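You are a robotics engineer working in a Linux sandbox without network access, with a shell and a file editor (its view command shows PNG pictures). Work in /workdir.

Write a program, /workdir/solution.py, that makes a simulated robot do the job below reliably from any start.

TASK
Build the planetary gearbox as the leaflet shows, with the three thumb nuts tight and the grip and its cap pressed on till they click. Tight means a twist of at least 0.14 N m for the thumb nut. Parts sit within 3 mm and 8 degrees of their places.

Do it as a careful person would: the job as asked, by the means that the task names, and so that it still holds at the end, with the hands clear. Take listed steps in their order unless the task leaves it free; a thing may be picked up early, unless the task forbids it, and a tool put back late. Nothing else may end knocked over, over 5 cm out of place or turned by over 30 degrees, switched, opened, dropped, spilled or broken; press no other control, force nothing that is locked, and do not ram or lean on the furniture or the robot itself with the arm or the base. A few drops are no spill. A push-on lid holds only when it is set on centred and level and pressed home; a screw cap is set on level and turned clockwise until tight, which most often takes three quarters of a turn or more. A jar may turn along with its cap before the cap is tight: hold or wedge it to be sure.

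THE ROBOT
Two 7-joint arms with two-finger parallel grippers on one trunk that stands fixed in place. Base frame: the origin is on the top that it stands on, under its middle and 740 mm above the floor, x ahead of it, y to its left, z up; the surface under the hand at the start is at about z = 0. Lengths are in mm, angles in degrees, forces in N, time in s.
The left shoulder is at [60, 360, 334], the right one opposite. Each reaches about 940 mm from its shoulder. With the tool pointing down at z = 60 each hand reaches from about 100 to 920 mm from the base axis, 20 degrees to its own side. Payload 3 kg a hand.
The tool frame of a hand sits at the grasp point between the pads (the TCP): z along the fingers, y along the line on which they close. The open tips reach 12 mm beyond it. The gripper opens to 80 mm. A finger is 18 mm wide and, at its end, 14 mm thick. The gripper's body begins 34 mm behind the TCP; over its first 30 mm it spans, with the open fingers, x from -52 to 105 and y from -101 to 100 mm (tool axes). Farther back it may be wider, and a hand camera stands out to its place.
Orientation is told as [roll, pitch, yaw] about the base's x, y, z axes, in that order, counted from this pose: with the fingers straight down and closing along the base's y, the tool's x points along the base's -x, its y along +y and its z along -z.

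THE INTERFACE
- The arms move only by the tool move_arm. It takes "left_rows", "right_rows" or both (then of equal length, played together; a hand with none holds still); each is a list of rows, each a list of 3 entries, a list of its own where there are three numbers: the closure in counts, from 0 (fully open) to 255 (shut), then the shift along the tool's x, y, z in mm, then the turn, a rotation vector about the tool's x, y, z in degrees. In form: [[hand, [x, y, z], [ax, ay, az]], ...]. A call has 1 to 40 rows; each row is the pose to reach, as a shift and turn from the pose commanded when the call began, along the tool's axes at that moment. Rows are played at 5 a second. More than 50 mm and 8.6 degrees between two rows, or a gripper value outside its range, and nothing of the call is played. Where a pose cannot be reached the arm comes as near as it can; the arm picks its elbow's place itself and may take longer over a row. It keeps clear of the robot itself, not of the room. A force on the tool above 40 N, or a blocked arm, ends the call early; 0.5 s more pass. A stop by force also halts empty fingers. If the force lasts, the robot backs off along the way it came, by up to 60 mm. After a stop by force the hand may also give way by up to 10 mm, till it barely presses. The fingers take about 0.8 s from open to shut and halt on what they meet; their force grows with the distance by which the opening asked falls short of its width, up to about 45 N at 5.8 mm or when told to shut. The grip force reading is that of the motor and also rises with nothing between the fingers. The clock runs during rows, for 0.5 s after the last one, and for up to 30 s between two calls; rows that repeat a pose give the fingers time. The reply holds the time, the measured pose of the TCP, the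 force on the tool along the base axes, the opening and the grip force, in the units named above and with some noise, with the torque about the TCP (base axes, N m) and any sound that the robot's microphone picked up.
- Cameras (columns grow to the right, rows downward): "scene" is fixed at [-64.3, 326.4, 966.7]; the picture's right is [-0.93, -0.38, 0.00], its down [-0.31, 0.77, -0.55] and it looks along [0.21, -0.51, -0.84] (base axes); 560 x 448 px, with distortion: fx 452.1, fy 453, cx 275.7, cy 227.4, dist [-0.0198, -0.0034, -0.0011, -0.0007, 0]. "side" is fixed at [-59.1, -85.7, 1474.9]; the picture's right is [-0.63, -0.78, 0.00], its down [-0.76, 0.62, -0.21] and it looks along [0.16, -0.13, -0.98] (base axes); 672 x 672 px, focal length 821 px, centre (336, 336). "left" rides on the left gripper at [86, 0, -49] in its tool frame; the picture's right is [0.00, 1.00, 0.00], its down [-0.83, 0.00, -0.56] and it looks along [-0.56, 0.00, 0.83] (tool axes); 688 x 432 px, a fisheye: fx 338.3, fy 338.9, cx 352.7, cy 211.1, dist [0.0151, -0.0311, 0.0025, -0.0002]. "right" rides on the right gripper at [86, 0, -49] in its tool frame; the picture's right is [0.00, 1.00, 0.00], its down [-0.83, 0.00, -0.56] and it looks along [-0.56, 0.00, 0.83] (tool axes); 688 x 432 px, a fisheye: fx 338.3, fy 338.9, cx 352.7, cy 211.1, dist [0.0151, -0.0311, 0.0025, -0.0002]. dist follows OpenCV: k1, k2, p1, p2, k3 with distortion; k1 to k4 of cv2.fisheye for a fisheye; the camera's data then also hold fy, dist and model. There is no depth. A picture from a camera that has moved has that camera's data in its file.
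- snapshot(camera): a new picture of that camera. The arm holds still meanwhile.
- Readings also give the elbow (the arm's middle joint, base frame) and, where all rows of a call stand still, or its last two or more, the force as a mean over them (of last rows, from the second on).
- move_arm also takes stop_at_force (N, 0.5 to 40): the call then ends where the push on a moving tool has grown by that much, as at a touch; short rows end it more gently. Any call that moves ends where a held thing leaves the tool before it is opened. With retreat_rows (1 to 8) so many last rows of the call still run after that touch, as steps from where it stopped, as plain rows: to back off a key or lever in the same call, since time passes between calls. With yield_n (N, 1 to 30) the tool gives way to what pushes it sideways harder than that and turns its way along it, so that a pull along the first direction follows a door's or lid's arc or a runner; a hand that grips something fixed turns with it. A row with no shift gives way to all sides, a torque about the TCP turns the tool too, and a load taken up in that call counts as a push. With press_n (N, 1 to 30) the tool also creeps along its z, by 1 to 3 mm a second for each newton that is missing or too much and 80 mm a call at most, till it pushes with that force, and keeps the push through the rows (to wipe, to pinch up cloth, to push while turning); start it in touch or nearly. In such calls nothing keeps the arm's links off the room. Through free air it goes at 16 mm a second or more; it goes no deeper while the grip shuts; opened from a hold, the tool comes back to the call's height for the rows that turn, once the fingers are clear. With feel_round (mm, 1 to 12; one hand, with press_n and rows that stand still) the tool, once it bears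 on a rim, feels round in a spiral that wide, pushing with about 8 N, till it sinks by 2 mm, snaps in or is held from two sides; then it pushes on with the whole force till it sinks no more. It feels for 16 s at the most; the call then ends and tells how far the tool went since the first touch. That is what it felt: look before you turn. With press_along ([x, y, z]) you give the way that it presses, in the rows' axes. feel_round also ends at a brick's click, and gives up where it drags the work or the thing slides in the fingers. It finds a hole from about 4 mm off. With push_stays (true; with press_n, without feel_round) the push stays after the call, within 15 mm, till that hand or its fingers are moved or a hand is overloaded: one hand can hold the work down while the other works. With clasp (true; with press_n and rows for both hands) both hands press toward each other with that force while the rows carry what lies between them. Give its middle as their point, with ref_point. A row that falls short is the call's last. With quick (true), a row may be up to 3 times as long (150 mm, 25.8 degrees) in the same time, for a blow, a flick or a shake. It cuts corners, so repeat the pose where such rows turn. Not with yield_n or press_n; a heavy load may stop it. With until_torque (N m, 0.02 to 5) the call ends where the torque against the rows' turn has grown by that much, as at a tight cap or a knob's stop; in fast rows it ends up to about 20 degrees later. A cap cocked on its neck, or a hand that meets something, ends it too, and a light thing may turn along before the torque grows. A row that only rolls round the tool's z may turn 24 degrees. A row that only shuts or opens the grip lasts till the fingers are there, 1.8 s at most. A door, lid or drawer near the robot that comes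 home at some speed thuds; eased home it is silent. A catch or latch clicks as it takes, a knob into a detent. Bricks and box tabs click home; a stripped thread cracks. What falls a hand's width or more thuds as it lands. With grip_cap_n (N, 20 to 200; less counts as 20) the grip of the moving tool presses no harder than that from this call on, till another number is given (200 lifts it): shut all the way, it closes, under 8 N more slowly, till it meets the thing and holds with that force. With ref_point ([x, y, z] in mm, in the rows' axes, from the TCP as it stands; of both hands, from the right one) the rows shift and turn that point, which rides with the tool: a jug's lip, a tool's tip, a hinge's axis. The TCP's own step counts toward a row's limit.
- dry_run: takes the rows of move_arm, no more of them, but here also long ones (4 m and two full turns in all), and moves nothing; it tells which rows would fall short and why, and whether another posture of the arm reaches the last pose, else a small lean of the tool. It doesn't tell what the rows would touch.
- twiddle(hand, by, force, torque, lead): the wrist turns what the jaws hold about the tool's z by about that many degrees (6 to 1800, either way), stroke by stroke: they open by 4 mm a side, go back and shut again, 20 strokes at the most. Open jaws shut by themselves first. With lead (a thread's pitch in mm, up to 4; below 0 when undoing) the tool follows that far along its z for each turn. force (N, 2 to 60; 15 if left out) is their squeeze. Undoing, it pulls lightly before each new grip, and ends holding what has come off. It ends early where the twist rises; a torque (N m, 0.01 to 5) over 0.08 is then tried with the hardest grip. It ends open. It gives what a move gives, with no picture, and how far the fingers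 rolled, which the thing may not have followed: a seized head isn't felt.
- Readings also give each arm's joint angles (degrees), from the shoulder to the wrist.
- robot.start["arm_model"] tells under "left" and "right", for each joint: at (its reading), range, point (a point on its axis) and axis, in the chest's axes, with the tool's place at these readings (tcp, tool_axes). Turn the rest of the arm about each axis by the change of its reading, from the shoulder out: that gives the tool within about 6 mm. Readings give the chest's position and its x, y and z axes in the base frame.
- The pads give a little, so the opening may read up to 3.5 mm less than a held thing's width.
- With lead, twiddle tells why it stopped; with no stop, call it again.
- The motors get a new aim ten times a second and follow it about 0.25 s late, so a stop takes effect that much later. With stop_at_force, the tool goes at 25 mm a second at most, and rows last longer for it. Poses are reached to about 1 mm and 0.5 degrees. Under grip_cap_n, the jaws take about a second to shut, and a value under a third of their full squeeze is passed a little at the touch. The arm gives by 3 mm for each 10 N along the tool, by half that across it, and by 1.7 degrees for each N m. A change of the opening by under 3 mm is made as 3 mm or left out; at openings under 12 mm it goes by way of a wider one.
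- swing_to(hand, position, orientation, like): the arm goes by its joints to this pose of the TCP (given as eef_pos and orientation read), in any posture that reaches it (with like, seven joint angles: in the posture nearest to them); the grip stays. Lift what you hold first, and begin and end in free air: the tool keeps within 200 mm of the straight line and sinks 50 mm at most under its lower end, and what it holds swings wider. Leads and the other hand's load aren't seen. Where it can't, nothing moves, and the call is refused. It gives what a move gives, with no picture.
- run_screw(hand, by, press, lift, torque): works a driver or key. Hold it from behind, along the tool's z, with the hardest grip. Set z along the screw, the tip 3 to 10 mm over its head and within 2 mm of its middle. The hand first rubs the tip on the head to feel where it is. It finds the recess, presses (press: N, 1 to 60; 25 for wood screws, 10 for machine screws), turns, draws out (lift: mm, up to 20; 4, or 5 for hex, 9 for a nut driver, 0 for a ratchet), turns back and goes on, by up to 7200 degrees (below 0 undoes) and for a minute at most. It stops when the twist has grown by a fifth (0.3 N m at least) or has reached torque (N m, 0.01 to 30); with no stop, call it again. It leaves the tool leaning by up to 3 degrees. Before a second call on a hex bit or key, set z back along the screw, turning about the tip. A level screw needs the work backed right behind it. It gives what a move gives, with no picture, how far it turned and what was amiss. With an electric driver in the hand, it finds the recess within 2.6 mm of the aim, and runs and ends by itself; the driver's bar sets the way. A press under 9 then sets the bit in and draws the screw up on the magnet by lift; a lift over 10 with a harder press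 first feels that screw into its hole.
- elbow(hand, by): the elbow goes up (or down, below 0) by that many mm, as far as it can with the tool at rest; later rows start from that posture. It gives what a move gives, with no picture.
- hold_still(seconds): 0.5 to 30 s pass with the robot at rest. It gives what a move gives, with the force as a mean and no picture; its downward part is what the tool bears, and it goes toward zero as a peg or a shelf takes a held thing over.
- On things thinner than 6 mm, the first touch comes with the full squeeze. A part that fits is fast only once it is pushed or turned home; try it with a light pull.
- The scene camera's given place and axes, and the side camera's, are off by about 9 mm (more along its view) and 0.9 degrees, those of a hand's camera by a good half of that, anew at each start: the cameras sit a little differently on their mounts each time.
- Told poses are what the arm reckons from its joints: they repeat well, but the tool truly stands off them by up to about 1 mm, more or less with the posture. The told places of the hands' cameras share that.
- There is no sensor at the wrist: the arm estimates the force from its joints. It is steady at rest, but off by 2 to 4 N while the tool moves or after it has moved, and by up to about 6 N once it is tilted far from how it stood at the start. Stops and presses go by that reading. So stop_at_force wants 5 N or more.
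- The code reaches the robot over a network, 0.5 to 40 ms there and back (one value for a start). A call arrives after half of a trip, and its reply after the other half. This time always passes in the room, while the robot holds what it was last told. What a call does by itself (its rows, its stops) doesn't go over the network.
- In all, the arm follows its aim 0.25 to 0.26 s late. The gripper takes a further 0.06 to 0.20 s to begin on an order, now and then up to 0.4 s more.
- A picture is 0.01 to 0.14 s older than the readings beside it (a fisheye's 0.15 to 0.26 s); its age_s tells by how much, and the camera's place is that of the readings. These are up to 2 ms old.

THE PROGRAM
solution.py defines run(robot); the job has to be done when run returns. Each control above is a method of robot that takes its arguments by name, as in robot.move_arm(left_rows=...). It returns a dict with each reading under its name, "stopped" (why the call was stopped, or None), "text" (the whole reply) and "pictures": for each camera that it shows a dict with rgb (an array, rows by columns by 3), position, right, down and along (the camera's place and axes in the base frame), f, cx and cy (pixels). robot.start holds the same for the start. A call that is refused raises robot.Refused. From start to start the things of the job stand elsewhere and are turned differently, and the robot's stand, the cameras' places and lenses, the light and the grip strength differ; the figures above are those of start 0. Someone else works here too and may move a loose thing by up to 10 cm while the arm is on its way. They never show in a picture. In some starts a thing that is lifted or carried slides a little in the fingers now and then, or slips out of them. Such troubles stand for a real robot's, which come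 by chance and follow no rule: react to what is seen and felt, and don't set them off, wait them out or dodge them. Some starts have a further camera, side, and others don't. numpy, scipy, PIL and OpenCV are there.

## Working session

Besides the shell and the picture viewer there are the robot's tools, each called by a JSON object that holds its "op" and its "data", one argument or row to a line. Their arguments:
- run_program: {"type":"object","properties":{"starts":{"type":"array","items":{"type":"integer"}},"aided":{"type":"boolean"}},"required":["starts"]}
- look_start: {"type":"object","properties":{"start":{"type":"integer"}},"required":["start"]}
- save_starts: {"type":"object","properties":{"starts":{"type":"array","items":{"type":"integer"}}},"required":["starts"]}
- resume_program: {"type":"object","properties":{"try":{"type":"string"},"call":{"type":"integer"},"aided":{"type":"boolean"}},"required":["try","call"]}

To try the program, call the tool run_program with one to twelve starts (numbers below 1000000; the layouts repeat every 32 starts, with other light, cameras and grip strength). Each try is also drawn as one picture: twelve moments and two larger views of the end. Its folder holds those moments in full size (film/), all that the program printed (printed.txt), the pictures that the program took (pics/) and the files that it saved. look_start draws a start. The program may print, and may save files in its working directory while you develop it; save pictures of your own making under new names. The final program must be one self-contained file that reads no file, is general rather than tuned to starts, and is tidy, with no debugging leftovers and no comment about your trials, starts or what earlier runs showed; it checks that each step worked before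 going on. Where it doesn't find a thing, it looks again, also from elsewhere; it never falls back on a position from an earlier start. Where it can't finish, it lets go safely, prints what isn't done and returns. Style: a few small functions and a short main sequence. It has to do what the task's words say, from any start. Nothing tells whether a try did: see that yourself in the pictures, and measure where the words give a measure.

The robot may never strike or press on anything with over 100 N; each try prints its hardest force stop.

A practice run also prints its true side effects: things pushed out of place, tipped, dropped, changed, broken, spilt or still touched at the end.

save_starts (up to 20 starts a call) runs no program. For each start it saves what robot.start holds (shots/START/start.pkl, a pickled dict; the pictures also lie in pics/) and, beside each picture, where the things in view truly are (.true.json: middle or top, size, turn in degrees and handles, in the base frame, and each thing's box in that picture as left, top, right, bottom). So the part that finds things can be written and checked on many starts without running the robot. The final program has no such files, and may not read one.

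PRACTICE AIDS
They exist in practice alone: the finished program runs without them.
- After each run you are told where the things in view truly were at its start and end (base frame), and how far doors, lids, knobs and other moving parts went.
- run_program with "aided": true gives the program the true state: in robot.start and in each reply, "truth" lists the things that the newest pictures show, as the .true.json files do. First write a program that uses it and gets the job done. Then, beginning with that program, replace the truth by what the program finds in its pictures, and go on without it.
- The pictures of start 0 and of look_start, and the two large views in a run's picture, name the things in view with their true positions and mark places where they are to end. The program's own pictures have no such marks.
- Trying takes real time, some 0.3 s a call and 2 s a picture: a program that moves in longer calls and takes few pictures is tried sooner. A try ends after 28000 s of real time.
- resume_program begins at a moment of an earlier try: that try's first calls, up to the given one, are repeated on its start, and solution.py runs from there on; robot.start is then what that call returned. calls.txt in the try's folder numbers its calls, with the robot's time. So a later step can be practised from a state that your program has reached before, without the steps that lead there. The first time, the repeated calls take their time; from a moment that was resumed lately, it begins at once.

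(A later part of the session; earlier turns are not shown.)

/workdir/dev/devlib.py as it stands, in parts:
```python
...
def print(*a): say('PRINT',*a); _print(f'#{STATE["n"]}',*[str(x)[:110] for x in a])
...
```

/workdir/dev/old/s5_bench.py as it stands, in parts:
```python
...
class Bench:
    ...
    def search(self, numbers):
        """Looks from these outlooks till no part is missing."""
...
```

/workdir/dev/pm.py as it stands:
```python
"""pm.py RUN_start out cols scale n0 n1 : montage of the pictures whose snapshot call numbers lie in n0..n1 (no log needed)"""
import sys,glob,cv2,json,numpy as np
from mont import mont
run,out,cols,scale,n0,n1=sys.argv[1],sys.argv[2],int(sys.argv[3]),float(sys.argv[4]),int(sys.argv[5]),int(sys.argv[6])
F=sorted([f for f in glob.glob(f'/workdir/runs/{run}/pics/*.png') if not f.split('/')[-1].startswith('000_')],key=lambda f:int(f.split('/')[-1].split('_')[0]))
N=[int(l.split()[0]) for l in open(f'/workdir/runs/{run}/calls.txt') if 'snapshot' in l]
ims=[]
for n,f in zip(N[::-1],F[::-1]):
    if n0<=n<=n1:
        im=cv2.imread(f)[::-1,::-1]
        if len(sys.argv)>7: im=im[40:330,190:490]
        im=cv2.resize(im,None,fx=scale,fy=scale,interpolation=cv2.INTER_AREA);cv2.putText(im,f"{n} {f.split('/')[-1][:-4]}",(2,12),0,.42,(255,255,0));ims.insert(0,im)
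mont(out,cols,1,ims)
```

```bash
cd /workdir/dev; cat s3_arm.py
```

```text
# ---------------------------------------------------------------- one arm

HAND = np.vstack([chain((0, -77, -59), (0, 77, -59), 25, 7), chain((0, -75, -78), (0, 75, -78), 27, 5),
                  chain((-36, -8, -54), (-36, 8, -54), 18, 2), chain((-36, 0, -80), (0, 0, -115), 22, 2),
                  chain((40, 0, -85), (72, 0, -62), 10, 3), (94, 0, -60, 17), chain((0, 0, -245), (0, 0, -135), 47, 4)])
NO_LOAD = np.zeros((0, 4))
PARKED = np.array([0, -25, 0, 95, 0, 110, 0], float)
EASY = np.array([0, 10, 0, 130, 0, 40, 0], float)
POSTURES = [(swivel, 15 + 0.4 * abs(swivel), -swivel, 130, 0, 45) for swivel in (0, 25, -25, 55, -55, 85, -85)] \
    + [(10, 20, 0, 158, 148, 0), (-10, 20, 0, 158, -148, 0)]  # these two turn the wrist over, to reach near the arm's foot


def fingers(opening):
    pads = [chain((x, side * (opening / 2 + 7), 5), (x, side * (opening / 2 + 7), -8), 7, 2)
            for x in (-3, 3) for side in (-1, 1)]
    knees = [chain((0, side * (opening / 2 + 13), -19), (0, side * (opening / 2 + 17), -29), 11, 2) for side in (-1, 1)]
    return np.vstack(pads + knees)


def hand_zone(opening):
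    """The hand as the robot itself reckons it, to keep it off its own body."""
    return np.vstack([chain((0, -72, -58), (0, 72, -58), 32, 7), (85, 0, -70, 24.5), (-18, 0, -54, 36.5),
                      chain((0, -opening / 2 - 8, 2), (0, opening / 2 + 8, 2), 15, 2),
                      chain((0, 0, -247), (0, 0, -135), 37, 4)])


def raised(tools, lift):
    """The tool's poses that much higher; a leaning tool also draws back along its fingers at first."""
    result = np.array(tools)
    result[..., :3, 3] += lift * UP - min(lift, 32) * result[..., :3, 2] * [1, 1, 0]
    return result


def tightness(gaps):
    """The cost of having only these gaps."""
    return 7 * (np.maximum(1 - gaps / AMPLE_GAPS, 0) ** 2).sum(0) + 2 * np.maximum(3 - gaps[2], 0)


class Kinematics:
    """The joints of one arm, and balls round its links."""

    def __init__(self, start, side):
        model, chest = start["arm_model"][side], np.array(start["chest position"])
        self.zero = np.array(model["at"])
        self.low, self.high = np.array(model["range"]).T
        self.points = point = np.array(model["point"]) + chest
        self.axes = axis = np.array(model["axis"]) / length(np.array(model["axis"]))[:, None]
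        self.tool = frame(np.array(model["tcp"]) + chest)
        self.tool[:3, :3] = Rotation.from_matrix(np.transpose(model["tool_axes"])).as_matrix()
        self.shoulder = point[0]
        forearm = axis[4] * np.sign(axis[4] @ (point[3] - point[4]))
        self.body = {0: chain(point[0] - 68 * axis[1], point[0] + 68 * axis[1], 60, 3),
                     1: chain(0.6 * point[0] + 0.4 * point[2], 0.15 * point[0] + 0.85 * point[2], 58, 3),
                     2: chain(point[3] - 55 * axis[3], point[3] + 55 * axis[3], 57, 3),
                     4: np.vstack([chain(point[4] + 300 * forearm, point[4] + 200 * forearm, 57, 3),
                                   chain(point[4] + 140 * forearm + 60 * axis[5], point[4] + 75 * axis[5], 48, 4),
                                   (*point[4], 50)])}

    def motions(self, postures):
        """How each link is carried away from the model's posture: an array [posture, joint, 4, 4]."""
        angles = np.radians(np.atleast_2d(postures) - self.zero)[..., None, None]
        cross = np.cross(np.eye(3), self.axes[:, None])
        turns = np.eye(3) + np.sin(angles) * cross + (1 - np.cos(angles)) * (cross @ cross)
        result = np.zeros(turns.shape[:2] + (4, 4))
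        result[..., :3, :3] = turns
        result[..., :3, 3] = self.points - np.einsum("njab,jb->nja", turns, self.points)
        result[..., 3, 3] = 1
        for joint in range(1, 7):
            result[:, joint] = result[:, joint - 1] @ result[:, joint]
        return result

    def tools(self, postures):
        return self.motions(postures)[:, 6] @ self.tool

    def links(self, postures):
        """Three balls each round the shoulder, upper arm and elbow, then those of the forearm: [posture, ball, 4]."""
        motions = self.motions(postures)
        return np.concatenate([placed(balls, motions[:, joint]) for joint, balls in self.body.items()], 1)

    def slack(self, postures):
        return np.minimum(postures - self.low, self.high - postures)

    def strain(self, postures):
        """Grows near the joints' limits and in twisted postures."""
        cramped = np.maximum([20, 20, 20, 14, 20, 25, 30] - self.slack(postures), 0) / 9
        return (cramped ** 2).sum(1) + (((postures - EASY) / [200, 120, 70, 400, 60, 200, 150]) ** 2).sum(1)

    def seeds(self, goal):
        """Postures of several kinds that point the arm toward the goal."""
        heading, yaw = self.axes[0, 2] * bearing_of(np.array([goal[:3, 3] - self.shoulder, -goal[:3, 0]]))
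        return [[heading + first, *middle, wrap(heading + first + middle[1] - middle[3] - yaw + 45) - 45]
                for first, *middle in POSTURES]

    def solve(self, goals, seeds):
        """Postures near the seeds for these tool poses, and whether each gets there."""
        postures = np.array(seeds, float)
        for _ in range(30):
            motions = self.motions(postures)
            tools = motions[:, 6] @ self.tool
            turn = Rotation.from_matrix(goals[:, :3, :3] @ tools[:, :3, :3].transpose(0, 2, 1)).as_rotvec()
            miss = np.c_[goals[:, :3, 3] - tools[:, :3, 3], 200 * turn]
            axes = np.einsum("njab,jb->nja", motions[..., :3, :3], self.axes)
            points = np.einsum("njab,jb->nja", motions[..., :3, :3], self.points) + motions[..., :3, 3]
            rates = np.concatenate([np.cross(axes, tools[:, None, :3, 3] - points), 200 * axes], -1)
            rates *= np.where(self.slack(postures) < 2.01, 0.2, 1.0)[..., None]
            normal = rates.transpose(0, 2, 1) @ rates + 30 * np.eye(6)
            step = np.degrees(rates @ np.linalg.solve(normal, miss[..., None]))[..., 0]
            step *= np.minimum(1, 25 / (np.abs(step).max(1, keepdims=True) + 1e-9))
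            postures = np.clip(postures + step, self.low + 2, self.high - 2)
        return postures, length(miss) < 0.3


class Arm(Kinematics):
    """Plans and makes the moves of one arm."""

    def __init__(self, robot, side, room):
        super().__init__(robot.start, side)
        self.robot, self.side, self.room = robot, side, room
        self.other = None
        self.reading = robot.start
        self.aim, self.closure = self.pose, 0      # what was last commanded
        self.hover = self.pose[2, 3]               # the height at which the last swing ended
        self.held = None                           # the part in the fingers, placed in the tool's frame
        self.mount, self.base = MOUNT, None        # the camera on the hand, and the base as this arm reckons it
        self.shunned, self.sounds = [], ""         # postures that did not work out, and what was heard
        self.random = np.random.default_rng(0)

    # ---- readings

    def sensed(self, name):
        return np.array(self.reading[f"{self.side}_{name}"], float)

    @property
    def posture(self):
        return self.sensed("joint angles")

    @property
    def opening(self):
        return float(self.sensed("grip_width"))

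    @property
    def pose(self):
        return tool_pose(self.sensed("eef_pos"), *self.sensed("orientation")[::-1])

    @property
    def has_lost(self):
        return self.held is not None and self.opening < 3

    @property
    def is_parked(self):
        return np.abs(self.posture - PARKED).max() < 10

    # ---- planning

    def hand_gaps(self, tools, opening, load=NO_LOAD):
        """The hand's three least gaps at each of these poses."""
        balls = placed(np.vstack([HAND, fingers(opening), load]), tools)
        return np.array([self.room.furniture_gaps(balls).min(1), self.room.table_gaps(balls).min(1),
                         ball_gaps(placed(hand_zone(opening), tools), self.room.zones).min(1)])

    def gaps(self, postures, opening, other_posture=PARKED, load=NO_LOAD):
        """The whole arm's three least gaps in each of these postures."""
        tools, links = self.tools(postures), self.links(postures)
        balls = np.concatenate([links, placed(HAND, tools)], 1)
        other = np.vstack([self.other.links(other_posture)[0], placed(HAND, self.other.tools(other_posture))[0]])
        own = length(balls[:, 14:, None, :3] - links[:, None, :6, :3]) - balls[:, 14:, None, 3] - links[:, None, :6, 3]
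        robot = [ball_gaps(balls, other).min(1) - 14, ball_gaps(links[:, 6:], self.room.zones).min(1), own.min((1, 2))]
        return np.minimum(self.hand_gaps(tools, opening, load), [
            self.room.furniture_gaps(links).min(1), self.room.table_gaps(links[:, 6:]).min(1), np.min(robot, 0)])

    def options(self, goals, opening=80, lift=0, costs=0.0):
        """Ways to stand at the goals while the other arm is parked, the best first:
        (cost, number of the goal, posture that much above it)."""
        goals, costs = np.array(goals), np.broadcast_to(costs, len(goals))
        gaps = self.hand_gaps(goals, opening)
        numbers = np.argsort(costs + tightness(gaps))
        numbers = numbers[(gaps[:, numbers] > LEAST_GAPS).all(0)][:300]
        if not len(numbers):
            return []
        for height in {min(lift, 15), min(lift, 32), min(lift, 50)}:
            gaps[:, numbers] = np.minimum(gaps[:, numbers], self.hand_gaps(raised(goals[numbers], height), opening))
        seeds = np.concatenate([self.seeds(goal) for goal in goals[numbers]])
        numbers = np.repeat(numbers, len(POSTURES))
        postures, reached = self.solve(goals[numbers], seeds)
        if not reached.any():
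            return []
        numbers, postures = numbers[reached], postures[reached]
        above, fine = self.solve(raised(goals[numbers], lift), postures)
        gaps = np.min([gaps[:, numbers], self.gaps(postures, opening), self.gaps(above, opening)], 0)
        fine &= (gaps > LEAST_GAPS).all(0)
        cost = costs[numbers] + np.maximum(self.strain(postures), self.strain(above)) + tightness(gaps) \
            + length(above - self.posture) / 300 + self.misgivings(above)
        return [(cost[k], numbers[k], above[k]) for k in np.argsort(cost) if fine[k]]

    def misgivings(self, postures):
        """A cost for being near a posture that did not work out, and for having the tool just as it was then."""
        tools = self.tools(postures)
        return sum(10 * (np.abs(postures - shunned).max(1) < 8) + 5 * (mismatch(tools, self.tools(shunned)) < 2)
                   for shunned in self.shunned)

    def is_free(self, stops, step=3):
        """Whether the way of the joints through these postures is clear; near its ends it may be as tight as they are."""
        postures = np.vstack([np.linspace(a, b, int(np.abs(b - a).max() / step) + 3) for a, b in zip(stops, stops[1:])])
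        load = self.held.balls() + (0, 0, 0, self.held.kind.radius / 3) if self.held else NO_LOAD
        gaps = self.gaps(postures, self.opening, self.other.posture, load)
        tips = self.tools(postures)[:, :3, 3]
        need = np.minimum(*(gaps[:, [k]] - 2 + 0.1 * length(tips - tips[k]) for k in (0, -1)))
        return (gaps >= np.minimum(need, TRAVEL_GAPS)).all()

    def byways(self, start, end, count=150):
        """Random ways between two postures by two more: with the tool near the straight line,
        with the joints moving one after another, or with the arm drawn in."""
        spread, ends = np.linspace(0, 1, count)[:, None, None], np.array([start, end])
        shares = np.clip(self.random.uniform([[-0.3], [0.5]], [[0.5], [1.3]], (count, 2, 1)), 0, 1)
        between, (here, there) = (start + shares * (end - start)).reshape(-1, 7), self.tools(ends)[:, :3, 3]
        goals = self.tools(between)
        aside = (0.3 + spread) * self.random.normal(80 * UP, 50, (count, 2, 3))
        goals[:, :3, 3] = np.vstack(here + shares * (there - here) + aside)
        straight = self.solve(goals, between)[0].reshape(count, 2, 7)
        staggered = start + np.sort(np.clip(self.random.uniform(-1, 2, (count, 2, 7)), 0, 1), 1) * (end - start)
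        drawn_in = ends + (PARKED - ends) * [0, 1, 1, 1, 1, 1, 0] * self.random.uniform(0.03, 0.1 + spread, (count, 2, 1))
        drawn_in += spread * self.random.normal(0, 30, (count, 2, 7))
        pairs = np.clip([*straight, *staggered, *drawn_in], self.low + 2, self.high - 2)
        return np.array([[start, *pair, end] for pair in pairs])

    def route(self, end):
        """Postures to go through on a clear way to the given one, as short a way for the tool as can be found."""
        if self.is_free([self.posture, end]):
            return [end]
        for _ in range(3):
            ways = self.byways(self.posture, end)
            postures = np.linspace(ways[:, :-1], ways[:, 1:], 5, axis=2)
            tips = self.tools(postures.reshape(-1, 7))[:, :3, 3].reshape(len(ways), -1, 3)
            for way in ways[np.argsort(length(np.diff(tips, axis=1)).sum(1))]:
                if self.is_free(way, 15) and self.is_free(way):
                    return way[1:]
        raise Trouble(f"the {self.side} arm has no clear way")

    # ---- moves

    def ask(self, control, **arguments):
        try:
            return getattr(self.robot, control)(**arguments)
        except self.robot.Refused as refusal:
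            raise Trouble(f"{control} was refused ({refusal})") from None

    def call(self, control, **arguments):
        """Runs one of the robot's controls; returns why it stopped early, if it did."""
        self.reading = self.ask(control, **arguments)
        self.sounds += self.reading.get("heard") or ""
        return self.reading["stopped"]

    def rows(self, poses):
        changes = np.linalg.inv(self.aim) @ np.array(poses)
        turns = Rotation.from_matrix(changes[:, :3, :3]).as_rotvec(degrees=True)
        rows = [[self.closure, change[:3, 3].tolist(), turn.tolist()] for change, turn in zip(changes, turns)]
        return {f"{self.side}_rows": rows}

    def poses_to(self, goal, step):
        change = np.linalg.inv(self.aim) @ goal
        shift, turn = change[:3, 3], Rotation.from_matrix(change[:3, :3]).as_rotvec(degrees=True)
        count = int(min(max(length(shift) / step, length(turn) / 8), 39)) + 1
        return [self.aim @ frame(share * shift, share * turn) for share in np.arange(1, count + 1) / count]

    def follow(self, poses, **options):
        stopped = self.call("move_arm", **self.rows(poses), **options)
        self.aim = self.pose if stopped else poses[-1]
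        return stopped

    def check_arrival(self):
        """Raises Trouble if the last move was stopped or fell short."""
        if self.reading["stopped"] or mismatch(self.pose, self.aim) > 4:
            self.aim = self.pose
            raise Trouble(self.reading["stopped"] or f"the {self.side} arm fell short")

    def go(self, goal, step=40.0, **options):
        """Goes straight to a pose, in rows of that length."""
        self.follow(self.poses_to(goal, step), **options)
        self.check_arrival()

    def retreat(self):
        """Goes up to the height from which it came down, or as near to that as it reaches."""
        rise = self.hover - self.aim[2, 3]
        if rise > 3:
            if self.follow([raised(self.aim, lift) for lift in np.linspace(0, rise, int(rise / 15) + 2)[1:]]):
                raise Trouble(self.reading["stopped"])
            with contextlib.suppress(Trouble):
                self.check_arrival()
            self.hover = self.aim[2, 3]

    def feel(self, goal, step, force):
        """Goes toward a pose till it meets something; returns whether it did."""
        stopped = self.follow(self.poses_to(goal, step), stop_at_force=force)
        if self.has_lost:
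            raise Trouble(f"the {self.held.kind.name} has left the fingers")
        return bool(stopped)

    def way_down(self, goal, lift=0):
        """Poses from the hand's height down to a goal, or to that much above it."""
        top = max(self.aim[2, 3] - goal[2, 3], lift)
        lifts = np.linspace(top, lift, int((top - lift) / 15) + 2)
        return self.poses_to(raised(goal, top), 15) + [raised(goal, height) for height in lifts[1:]]

    def can_follow(self, poses):
        return "fall short" not in self.ask("dry_run", **self.rows(poses))["text"]

    def hop(self, posture):
        """Goes to a near posture by the joints or, where the robot refuses that, by rows along the same way."""
        goal = self.tools(posture)[0]
        angles = Rotation.from_matrix(goal[:3, :3] * [-1, 1, -1]).as_euler("xyz", degrees=True)
        try:
            self.call("swing_to", hand=self.side, position=goal[:3, 3].tolist(), orientation=angles.tolist(),
                      like=posture.tolist())
            self.aim = goal
        except Trouble:
            poses = self.tools(np.linspace(self.posture, posture, 41)[1:])
            if not self.can_follow(poses):
                raise
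            self.follow(poses)
        self.hover = self.pose[2, 3]
        self.check_arrival()

    def swing(self, end):
        """Goes to a posture through free air, with the other arm parked."""
        if not self.other.is_parked and end is not PARKED:
            self.other.swing(PARKED)
        for stop in self.route(end):
            start = self.posture
            for posture in np.linspace(start, stop, int(np.abs(stop - start).max() / 70) + 2)[1:]:
                self.hop(posture)

    def try_above(self, goal, posture):
        """Swings to a posture above a goal; tells whether it got there and could go on down."""
        try:
            self.swing(posture)
            if self.can_follow(self.way_down(goal)):
                return True
        except Trouble:
            if self.has_lost:
                raise
        self.shunned.append(posture)
        if self.reading["stopped"]:
            raise Trouble(self.reading["stopped"])
        return False

    def go_above(self, goals, opening=80, lift=0, costs=0.0):
        """Swings to the handiest of these poses, or that much above it, and returns its number."""
        for _ in range(6):
            for _, number, posture in self.options(goals, opening, lift, costs)[:1]:
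                if self.try_above(goals[number], posture):
                    return number
        raise Trouble(f"the {self.side} arm can't get there")

    def grip(self, opening):
        self.closure = int(round(255 * (1 - opening / 80)))
        self.follow([self.aim] * 3)

    def let_go(self, opening):
        self.held = None
        self.grip(opening)
        self.retreat()

    def look(self):
        self.call("hold_still", seconds=0.5)
        picture = self.ask("snapshot", camera=self.side)["pictures"][self.side]
        return View(picture, self.pose, self.mount, self.opening)
```

View /tmp/a.png

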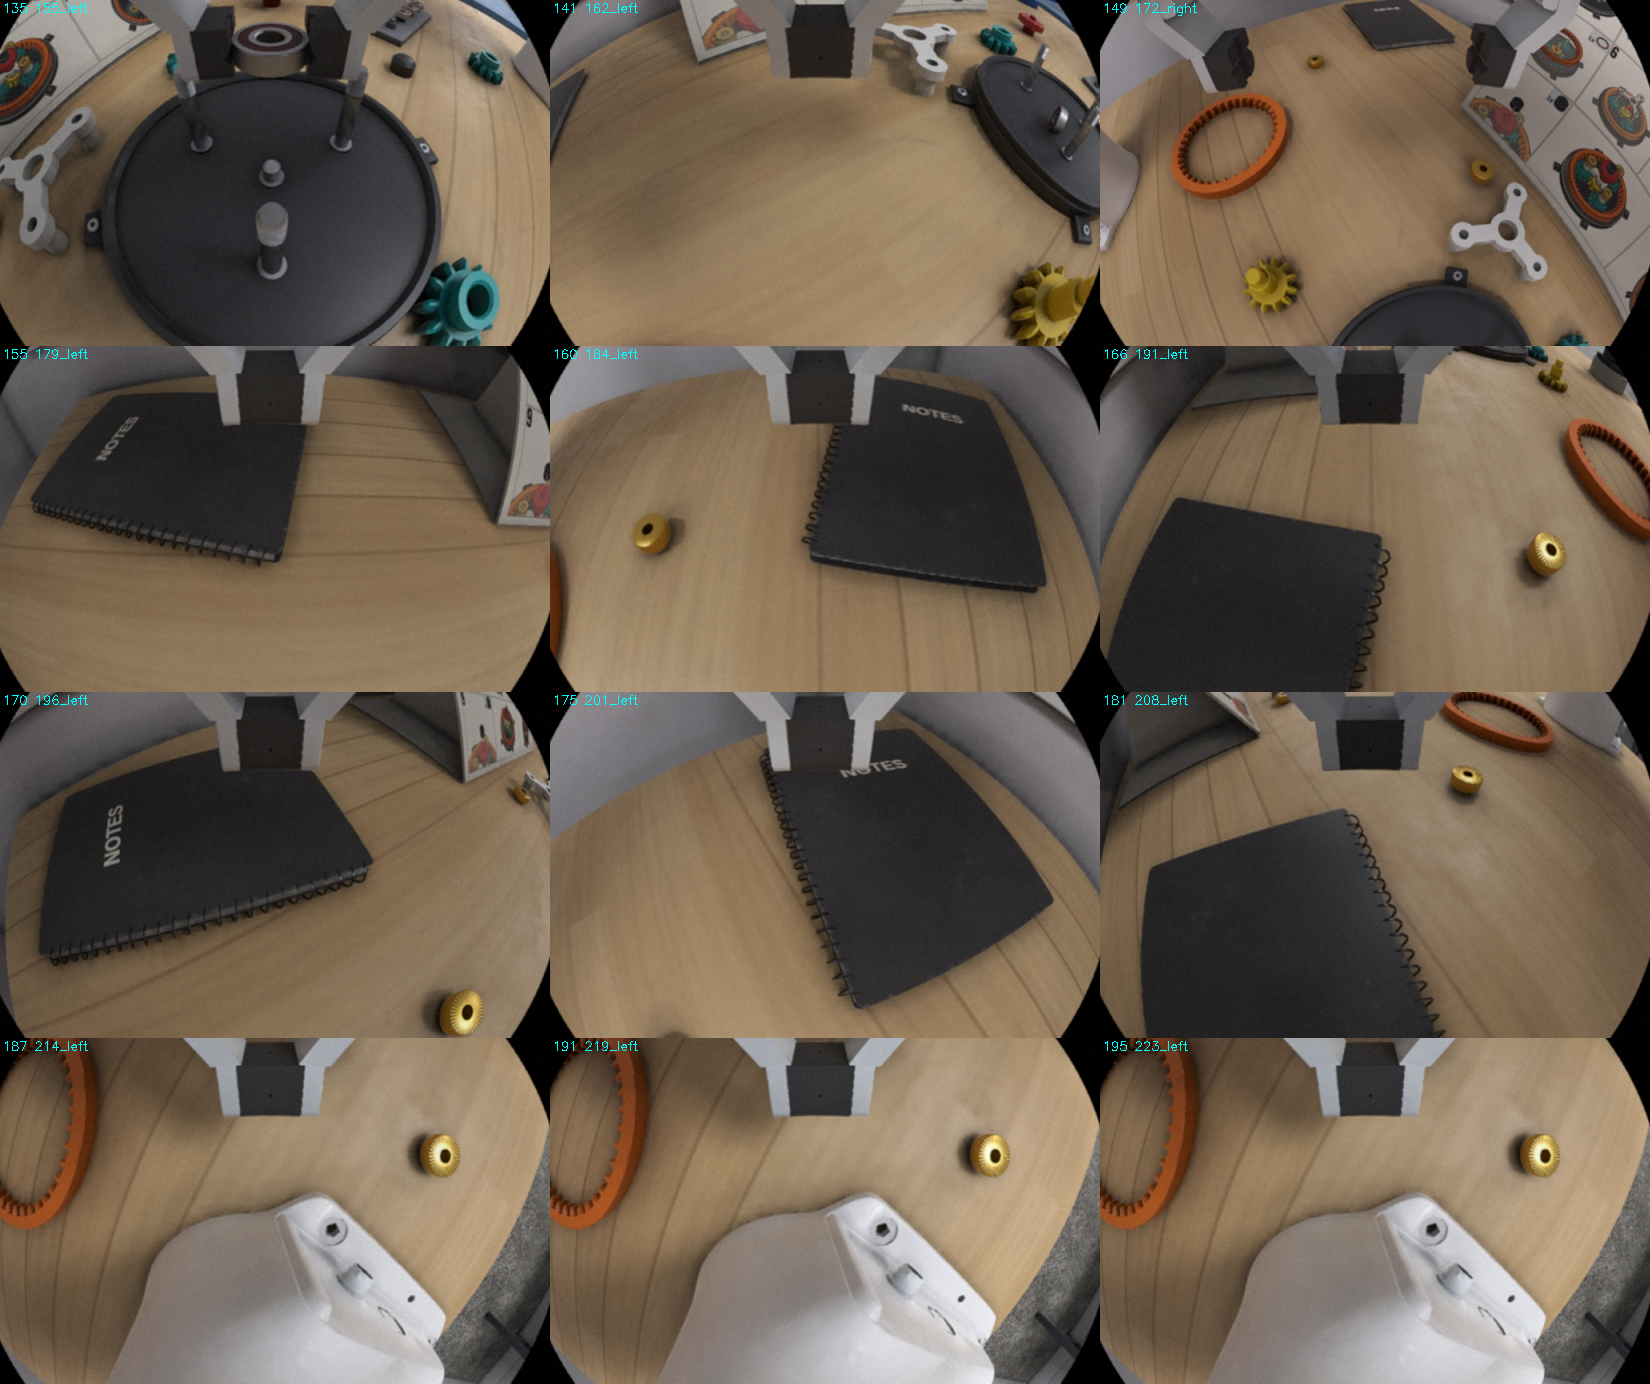

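```bash
cd /workdir/dev; python3 pm.py 037_start323 /tmp/a.png 3 0.8 200 262; cat s2_room.py; cat plan.py | head -60; cat vis.py
```

```text
# ---------------------------------------------------------------- what the arms must keep clear of

def chain(start, end, radius, count):
    """Balls (x, y, z, radius) in a row."""
    return np.c_[np.linspace(start, end, count), np.full(count, radius)]


def placed(balls, poses):
    """The balls as each of the poses carries them: an array [pose, ball, 4]."""
    centres = balls[:, :3] @ poses[:, :3, :3].transpose(0, 2, 1) + poses[:, None, :3, 3]
    return np.concatenate([centres, np.broadcast_to(balls[:, 3:], centres.shape[:2] + (1,))], -1)


def ball_gaps(balls, others):
    """For each ball, the gap to the nearest of the others."""
    squares = (balls[..., :3] ** 2).sum(-1)[..., None] + (others[:, :3] ** 2).sum(-1) \
        - 2 * balls[..., :3] @ others[:, :3].T
    return (np.sqrt(np.maximum(squares, 0)) - others[:, 3]).min(-1) - balls[..., 3]


def drum_gaps(balls, drums):
    """For each ball, the gap to the nearest of some upright drums (x, y, radius, height)."""
    beside = length(balls[..., None, :2] - drums[:, :2]) - drums[:, 2]
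    above = balls[..., None, 2] - drums[:, 3]
    outside = np.hypot(np.maximum(beside, 0), np.maximum(above, 0))
    return (outside + np.minimum(np.maximum(beside, above), 0)).min(-1) - balls[..., 3]


def box_gaps(balls, low, high):
    beyond = np.maximum(low - balls[..., :3], balls[..., :3] - high)
    return length(np.maximum(beyond, 0)) + np.minimum(beyond.max(-1), 0) - balls[..., 3]


MAST = np.vstack([chain((0, 0, 70), (-170, 0, 1000), 26, 36), chain((-69, 0, 92), (16, 0, 92), 26, 5)])
MAST_PLATE = np.array([[-95, -26, 103], [78, 26, 115]])
MAST_FOOT = [(-3, 0, 51, 53), (-3, 0, 40, 100)]
LEAFLET_SLOPE = np.array([-0.9, 0.0, 0.436])
LEAFLET_HEIGHT, LEAFLET_WIDTH = 265, 420
BACK_WALL, CLUTTER_FROM, CLUTTER_HEIGHT = 790, 620, 75

# Gaps are told in threes: to the furniture, to what stands on the table, and to the zones that the robot keeps out of.
LEAST_GAPS, AMPLE_GAPS, TRAVEL_GAPS = np.array([[0, 0, -3.5], [20, 9, 25], [35, 18, 18]])[..., None]


class Room:
    """The walls, the clutter along the table's far edge, the leaflet, the robot's fixed parts and what lies about."""

    def __init__(self, shoulders):
        self.wall = 650.0
        self.leaflet, self.leaflet_reach = frame((430, 0, 0)), 600.0
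        self.drums = np.zeros((1, 4))
        self.feet, self.zones = np.array(MAST_FOOT), MAST
        for x, y, _ in shoulders:
            inward = y - 6 * np.sign(y)
            self.feet = np.vstack([self.feet, (x, y, 74, 60), (x, y, 64, 140), (x - 70, y, 96, 25), (x - 55, y, 80, 100)])
            self.zones = np.vstack([self.zones, chain((x + 6, inward, 70), (x + 6, inward, 129), 96, 3),
                                    chain((x - 75, y, 72), (x - 35, (y + inward) / 2, 71), 94, 2),
                                    chain((x, y, 181), (x, y, 300), 70, 4)])

    def leaflet_gaps(self, points):
        depth, aside, height = np.moveaxis(carry(np.linalg.inv(self.leaflet), points), -1, 0)
        return np.maximum.reduce([LEAFLET_SLOPE[0] * depth + LEAFLET_SLOPE[2] * height,
                                  height - LEAFLET_HEIGHT, abs(aside) - self.leaflet_reach])

    def furniture_gaps(self, balls):
        x, y, z, radius = np.moveaxis(balls, -1, 0)
        clutter = np.maximum(CLUTTER_FROM - x, z - CLUTTER_HEIGHT)
        return np.minimum.reduce([BACK_WALL - x, self.wall - y, self.leaflet_gaps(balls[..., :3]), clutter]) - radius

    def table_gaps(self, balls):
        return np.minimum.reduce([3 * (balls[..., 2] - balls[..., 3]), box_gaps(balls, *MAST_PLATE),
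                                  drum_gaps(balls, np.vstack([self.drums, self.feet]))])

    def hides(self, point, tools):
        """For each of these poses of a hand, whether what stands on the table may hide a point from its camera."""
        eyes = (np.array(tools) @ MOUNT)[:, :3, 3]
        sight = np.linspace(eyes, eyes + 0.8 * (point - eyes), 12, axis=1)
        return (drum_gaps(np.insert(sight, 3, 3, axis=2), self.drums) < 0).any(1) | (eyes[:, 2] < 30)


import sys
exec(open('/workdir/dev/off.py').read())
sys.path.insert(0,'/workdir/dev')
NAMES={'skate bearing':BEARING,'sun gear':SUN,'planet gear':PLANET,'ring gear':RING,'three-armed bridge':BRIDGE,'thumb nut':NUT,'hand grip':GRIP,'centre cap':CAP}
LAY=pickle.load(open('/workdir/dev/layouts.pkl','rb'));LAY[23]=(340,0)
def world(s):
    r=Rb();r.start=pickle.load(open(f'/workdir/shots/{s}/start.pkl','rb'));b=Bench(r)
    b.base=frame((*LAY[s],0));b.room.wall=LAY[s][1]+850
    for A in b.arms: A.reading=dict(A.reading);A.reading[A.side+'_joint angles']=PARKED;A.base=b.base
    b.room.leaflet,b.room.leaflet_reach=frame((LAY[s][0]+190,LAY[s][1],0)),225
    for t in truth(s):
        if 'leaf' in t['name']: b.room.leaflet=frame((*t['centre'][:2],0),(t['yaw']+90)*UP)@frame((-96,0,0))
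        if t['name'] in NAMES:
            k=NAMES[t['name']];p=frame((*t['centre'][:2],k.rests[0]),t['yaw']*UP)
            if k is PLANET: p=p@frame(rotvec=15*UP)
            if k is BRIDGE: p=p@frame(rotvec=90*UP)@frame((-10.5,0,0))
            b.loose.append(Part(k,p))
    b.pegs=[p.place for p in b.loose if p.kind is BEARING];b.mind()
    return b
if __name__=='__main__':
  for s in map(int,sys.argv[1:]) if sys.argv[1:] else range(32):
    b=world(s);out=[];t=time.time()
    for seat in SEATS:
        parts=[p for p in b.loose if p.kind is seat.kind]
        if not parts: out.append('?');b.built.append(seat);continue
        try:
            G=plan_grasp(b,parts,seat);arm,part,q=G.arm,G.part,G.posture;b.mind(but=part)
            low=arm.solve((part.pose@G.hold)[None],[q])[0];g=arm.gaps(low,G.opening)[:,0]
            c=arm.strain(low)[0];T=arm.tools(q)[0]
            out.append(f'{arm.side[0]}{c:.0f}'+('F' if abs(q[4])>90 else '')+('' if G.suits else f'(L{np.degrees(np.arcsin(T[2,0])):.0f}'+('W)' if G.opening==80 else ')'))+(f'<{seat.kind.name[:4]} {part.place[0]:.0f},{part.place[1]:.0f} gaps {g[0]:.0f},{g[1]:.0f},{g[2]:.0f}>' if g[0]<6 or g[1]<3 or g[2]<8 else ''))
        except Trouble: out.append(f'[{seat.kind.name} {parts[0].place}]');part=parts[0]
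        b.loose.remove(part);b.built.append(seat)
    print(s,' '.join(out),'%.0fs'%(time.time()-t),flush=True)
exec(open('/workdir/dev/off.py').read()); exec(open('/workdir/dev/s2b_parts.py').read()); exec(open('/workdir/dev/s4_sight.py').read())
from mont import mont
def calmount(side):
    x=pickle.load(open(f'/workdir/dev/cal23_{side}.pkl','rb'))[0]; return MOUNT@frame(x[:3],x[3:])
def mkview(l,mount=None,bycam=False):
    s=l['cam'];c=l['pic']
    if bycam or s+'_eef_pos' not in l['read']:
        C=frame(c['position']);C[:3,:3]=Rotation.from_matrix(np.array([c['right'],c['down'],c['along']]).T).as_matrix();T=C@np.linalg.inv(MOUNT)
    else: T=tool_pose(l['read'][s+'_eef_pos'],*l['read'][s+'_orientation'][::-1])
    return View(c,T,MOUNT if mount is None else mount,l['read'].get(s+'_grip_width',80))
def bgr(v,g=.8): return (255*np.clip((v.rgb[...,::-1]-4)/255,0,1)**g).astype('u1').copy()
NAMES={'skate bearing':BEARING,'sun gear':SUN,'planet gear':PLANET,'ring gear':RING,'three-armed bridge':BRIDGE,'thumb nut':NUT,'hand grip':GRIP,'centre cap':CAP}
def draw(im,v,kind,pose,col=(0,255,0),k=1):
    pts,_=outline(v,kind.solids,pose)
    for q in v.project(carry(pose,pts)): cv2.circle(im,tuple(((q+.5)*k-.5).round().astype(int).tolist()),0,col,-1)
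def closeup(v,kind,pose,size=300,text=''):
    pts,_=outline(v,kind.solids,pose);px=v.project(carry(pose,pts));px=px[(px>0).all(1)&(px<[688,432]).all(1)]
    if not len(px): px=np.array([[0,0],[688,432]])
    c=(px.min(0)+px.max(0))/2;h=max(np.ptp(px,axis=0))/2+14;k=size/(2*h)
    M=np.array([[k,0,size/2-k*c[0]],[0,k,size/2-k*c[1]]]);im=cv2.warpAffine(bgr(v),M,(size,size),flags=cv2.INTER_CUBIC)
    for q in px: cv2.circle(im,tuple((M@[*q,1]).round().astype(int).tolist()),0,(0,255,0),-1)
    cv2.putText(im,text,(2,12),0,.42,(255,255,0));return im
```

View /tmp/a.png

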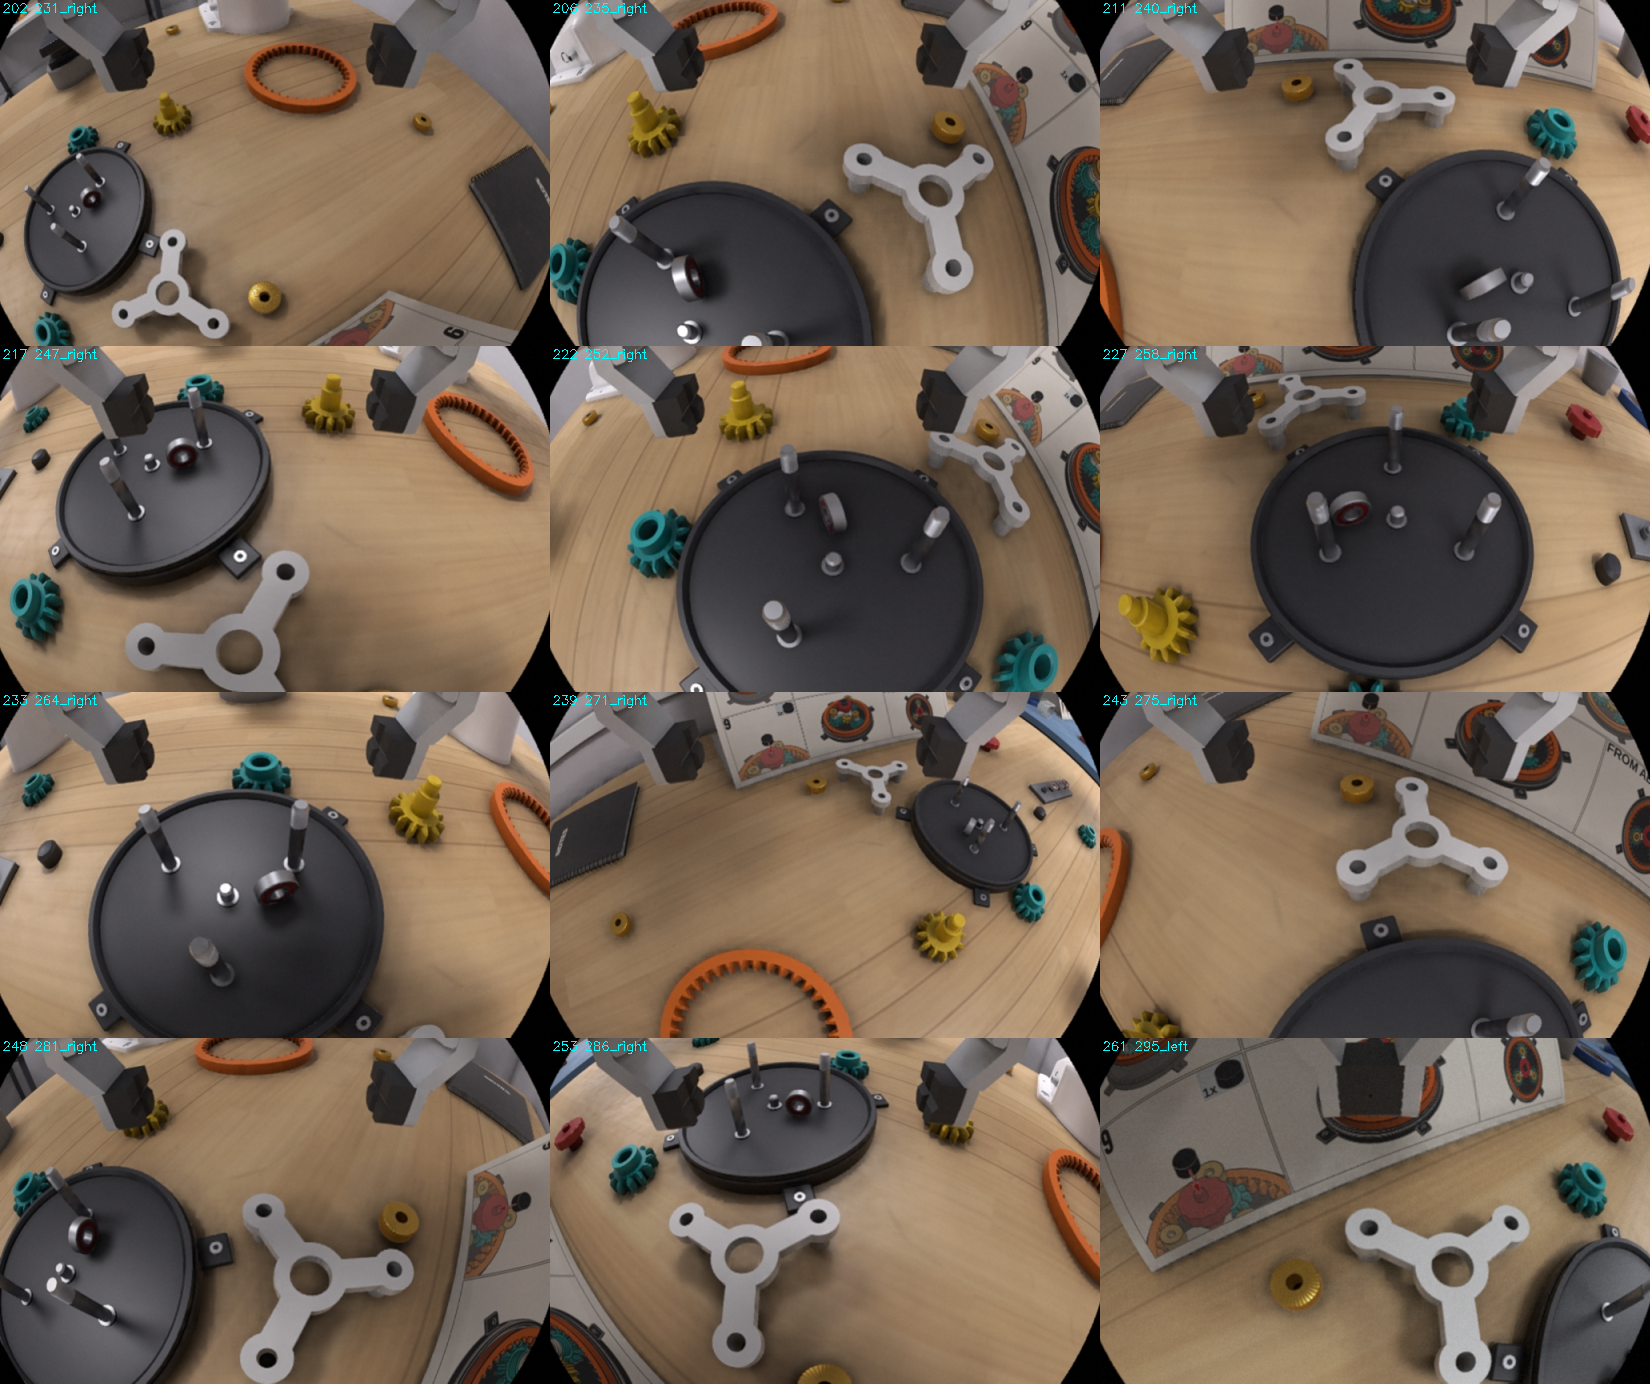

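```bash
cd /workdir/runs; python3 - <<'E'
import glob,re
for f in sorted(glob.glob('0[123]*/out.txt')):
    if int(f[:3])<18: continue
    L=open(f,errors='ignore').read().split('\n');kind=None;out=[]
    for i,l in enumerate(L):
        if l.startswith('CHECKPOINT'): kind=' '.join(l.split()[3:])
        if 'left the tool' in l and l.startswith('#'):
            m=re.search(r'^#(\d+) \w (\w+) ?(\w*).*? \[([^\]]*)\]',l)
            ex=[x for x in L[i:i+400] if x.startswith('EXAMINE') or x.startswith('CHECKPOINT')]
            ex=ex[:[k for k,x in enumerate(ex+['CHECKPOINT']) if x.startswith('CHECKPOINT')][0]]
            good=[x for x in ex if float(re.search(r'score (\S+)',x).group(1))>.7]
            out.append(f"{kind} {m.group(3) or m.group(2)} {[round(float(v)) for v in m.group(4).split(',')]} -> "+(re.sub(r' +',' ',good[0][8:].split('score')[0]) if good else '?'))
    if out: print(f.split('/')[0],'|',' || '.join(out)[:330])
E
grep -c "left the" 03[167]*/printed.txt | grep -v ':0' | tr '\n' ' '
```

```text
018_start103 | 8 ring gear lower [380, 45, 45] -> ? || 10 thumb nut retreat [435, 522, 86] -> ? || 10 thumb nut retreat [426, 423, 86] -> ? || 10 thumb nut put_down [370, -69, 26] -> ?
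020_start138 | 9 bridge insert [409, 40, 131] -> bridge [442.67 -14.64 29.59] tilt 76  || 12 thumb nut retreat [296, 211, 86] -> thumb nut [224.52 220.3 7. ] tilt 180  || 12 thumb nut close_ups [296, 211, 86] -> thumb nut [224.52 220.3 7. ] tilt 180  || 12 thumb nut retreat [375, -145, 86] -> thumb nut [ 379.42 -145. 12.51] tilt 92  || 12 thum
020_start144 | 3 bearing put_down [493, 92, 152] -> bearing [506.43 76.03 3.5 ] tilt 0 
020_start149 | 5 planet gear retreat [459, -97, 98] -> planet gear [459.5 -95.32 12. ] tilt 0  || 9 bridge put_down [420, -369, 38] -> bridge [ 441.71 -356.41 13. ] tilt 0 
021_start103 | 0 bearing insert [360, 84, 111] -> bearing [363.34 93.23 14.98] tilt 4  || 12 thumb nut put_down [75, 549, 90] -> thumb nut [ 63.25 539.26 10.85] tilt 90  || 12 thumb nut retreat [79, 577, 84] -> thumb nut [ 52.23 516.82 7. ] tilt 180 
021_start138 | 12 thumb nut retreat [509, 382, 84] -> thumb nut [504.69 398.78 11.97] tilt 91 
021_start159 | 4 sun gear retreat [314, -159, 92] -> sun gear [ 314.86 -159.76 22.5 ] tilt 0  || 8 ring gear retreat [309, 140, 92] -> ring gear [255.93 177.94 7.5 ] tilt 0  || 9 bridge insert [392, 350, 85] -> bridge [312.97 374.95 13. ] tilt 0 
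029_start144 | None put_down [465, 268, 52] -> ?
030_start195 | 0 bearing insert [348, -30, 95] -> bearing [348.08 -39.34 15.31] tilt 5 
030_start207 | 2 bearing retreat [185, -165, 93] -> bearing [ 185.44 -165.42 18.5 ] tilt 0  || 9 bridge retreat [456, 273, 98] -> bridge [450.96 255.77 13. ] tilt 0 
032_start215 | grip put_down [525, -385, 172] -> grip [ 505.49 -298.06 19.45] tilt 51  || grip put_down [634, -472, 479] -> ?
032_start216 | thumb nut put_down [382, 217, 38] -> thumb nut [390.01 200.27 7. ] tilt 0  || thumb nut retreat [376, 187, 75] -> thumb nut [380.19 190.16 7. ] tilt 0 
033_start215 | bridge retreat [387, -473, 152] -> bridge [ 389.78 -456.94 13. ] tilt 180 
034_start216 | 0 bearing insert [335, -5, 86] -> ?
034_start221 | 6 planet gear insert [436, 237, 101] -> planet gear [444.68 262.93 12. ] tilt 0 
035_start304 | 7 planet gear retreat [474, -486, 79] -> planet gear [ 466.41 -483.18 12. ] tilt 0 
035_start308 | 6 planet gear insert [248, 140, 101] -> planet gear [133.05 172.27 12. ] tilt 180 
031_start210/printed.txt:1 031_start215/printed.txt:2 031_start216/printed.txt:2 031_start219/printed.txt:2 036_start311/printed.txt:1 036_start314/printed.txt:2 036_start317/printed.txt:1 036_start321/printed.txt:1 037_start322/printed.txt:2 037_start323/printed.txt:2 037_start327/printed.txt:1 037_start332/printed.txt:2 
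```

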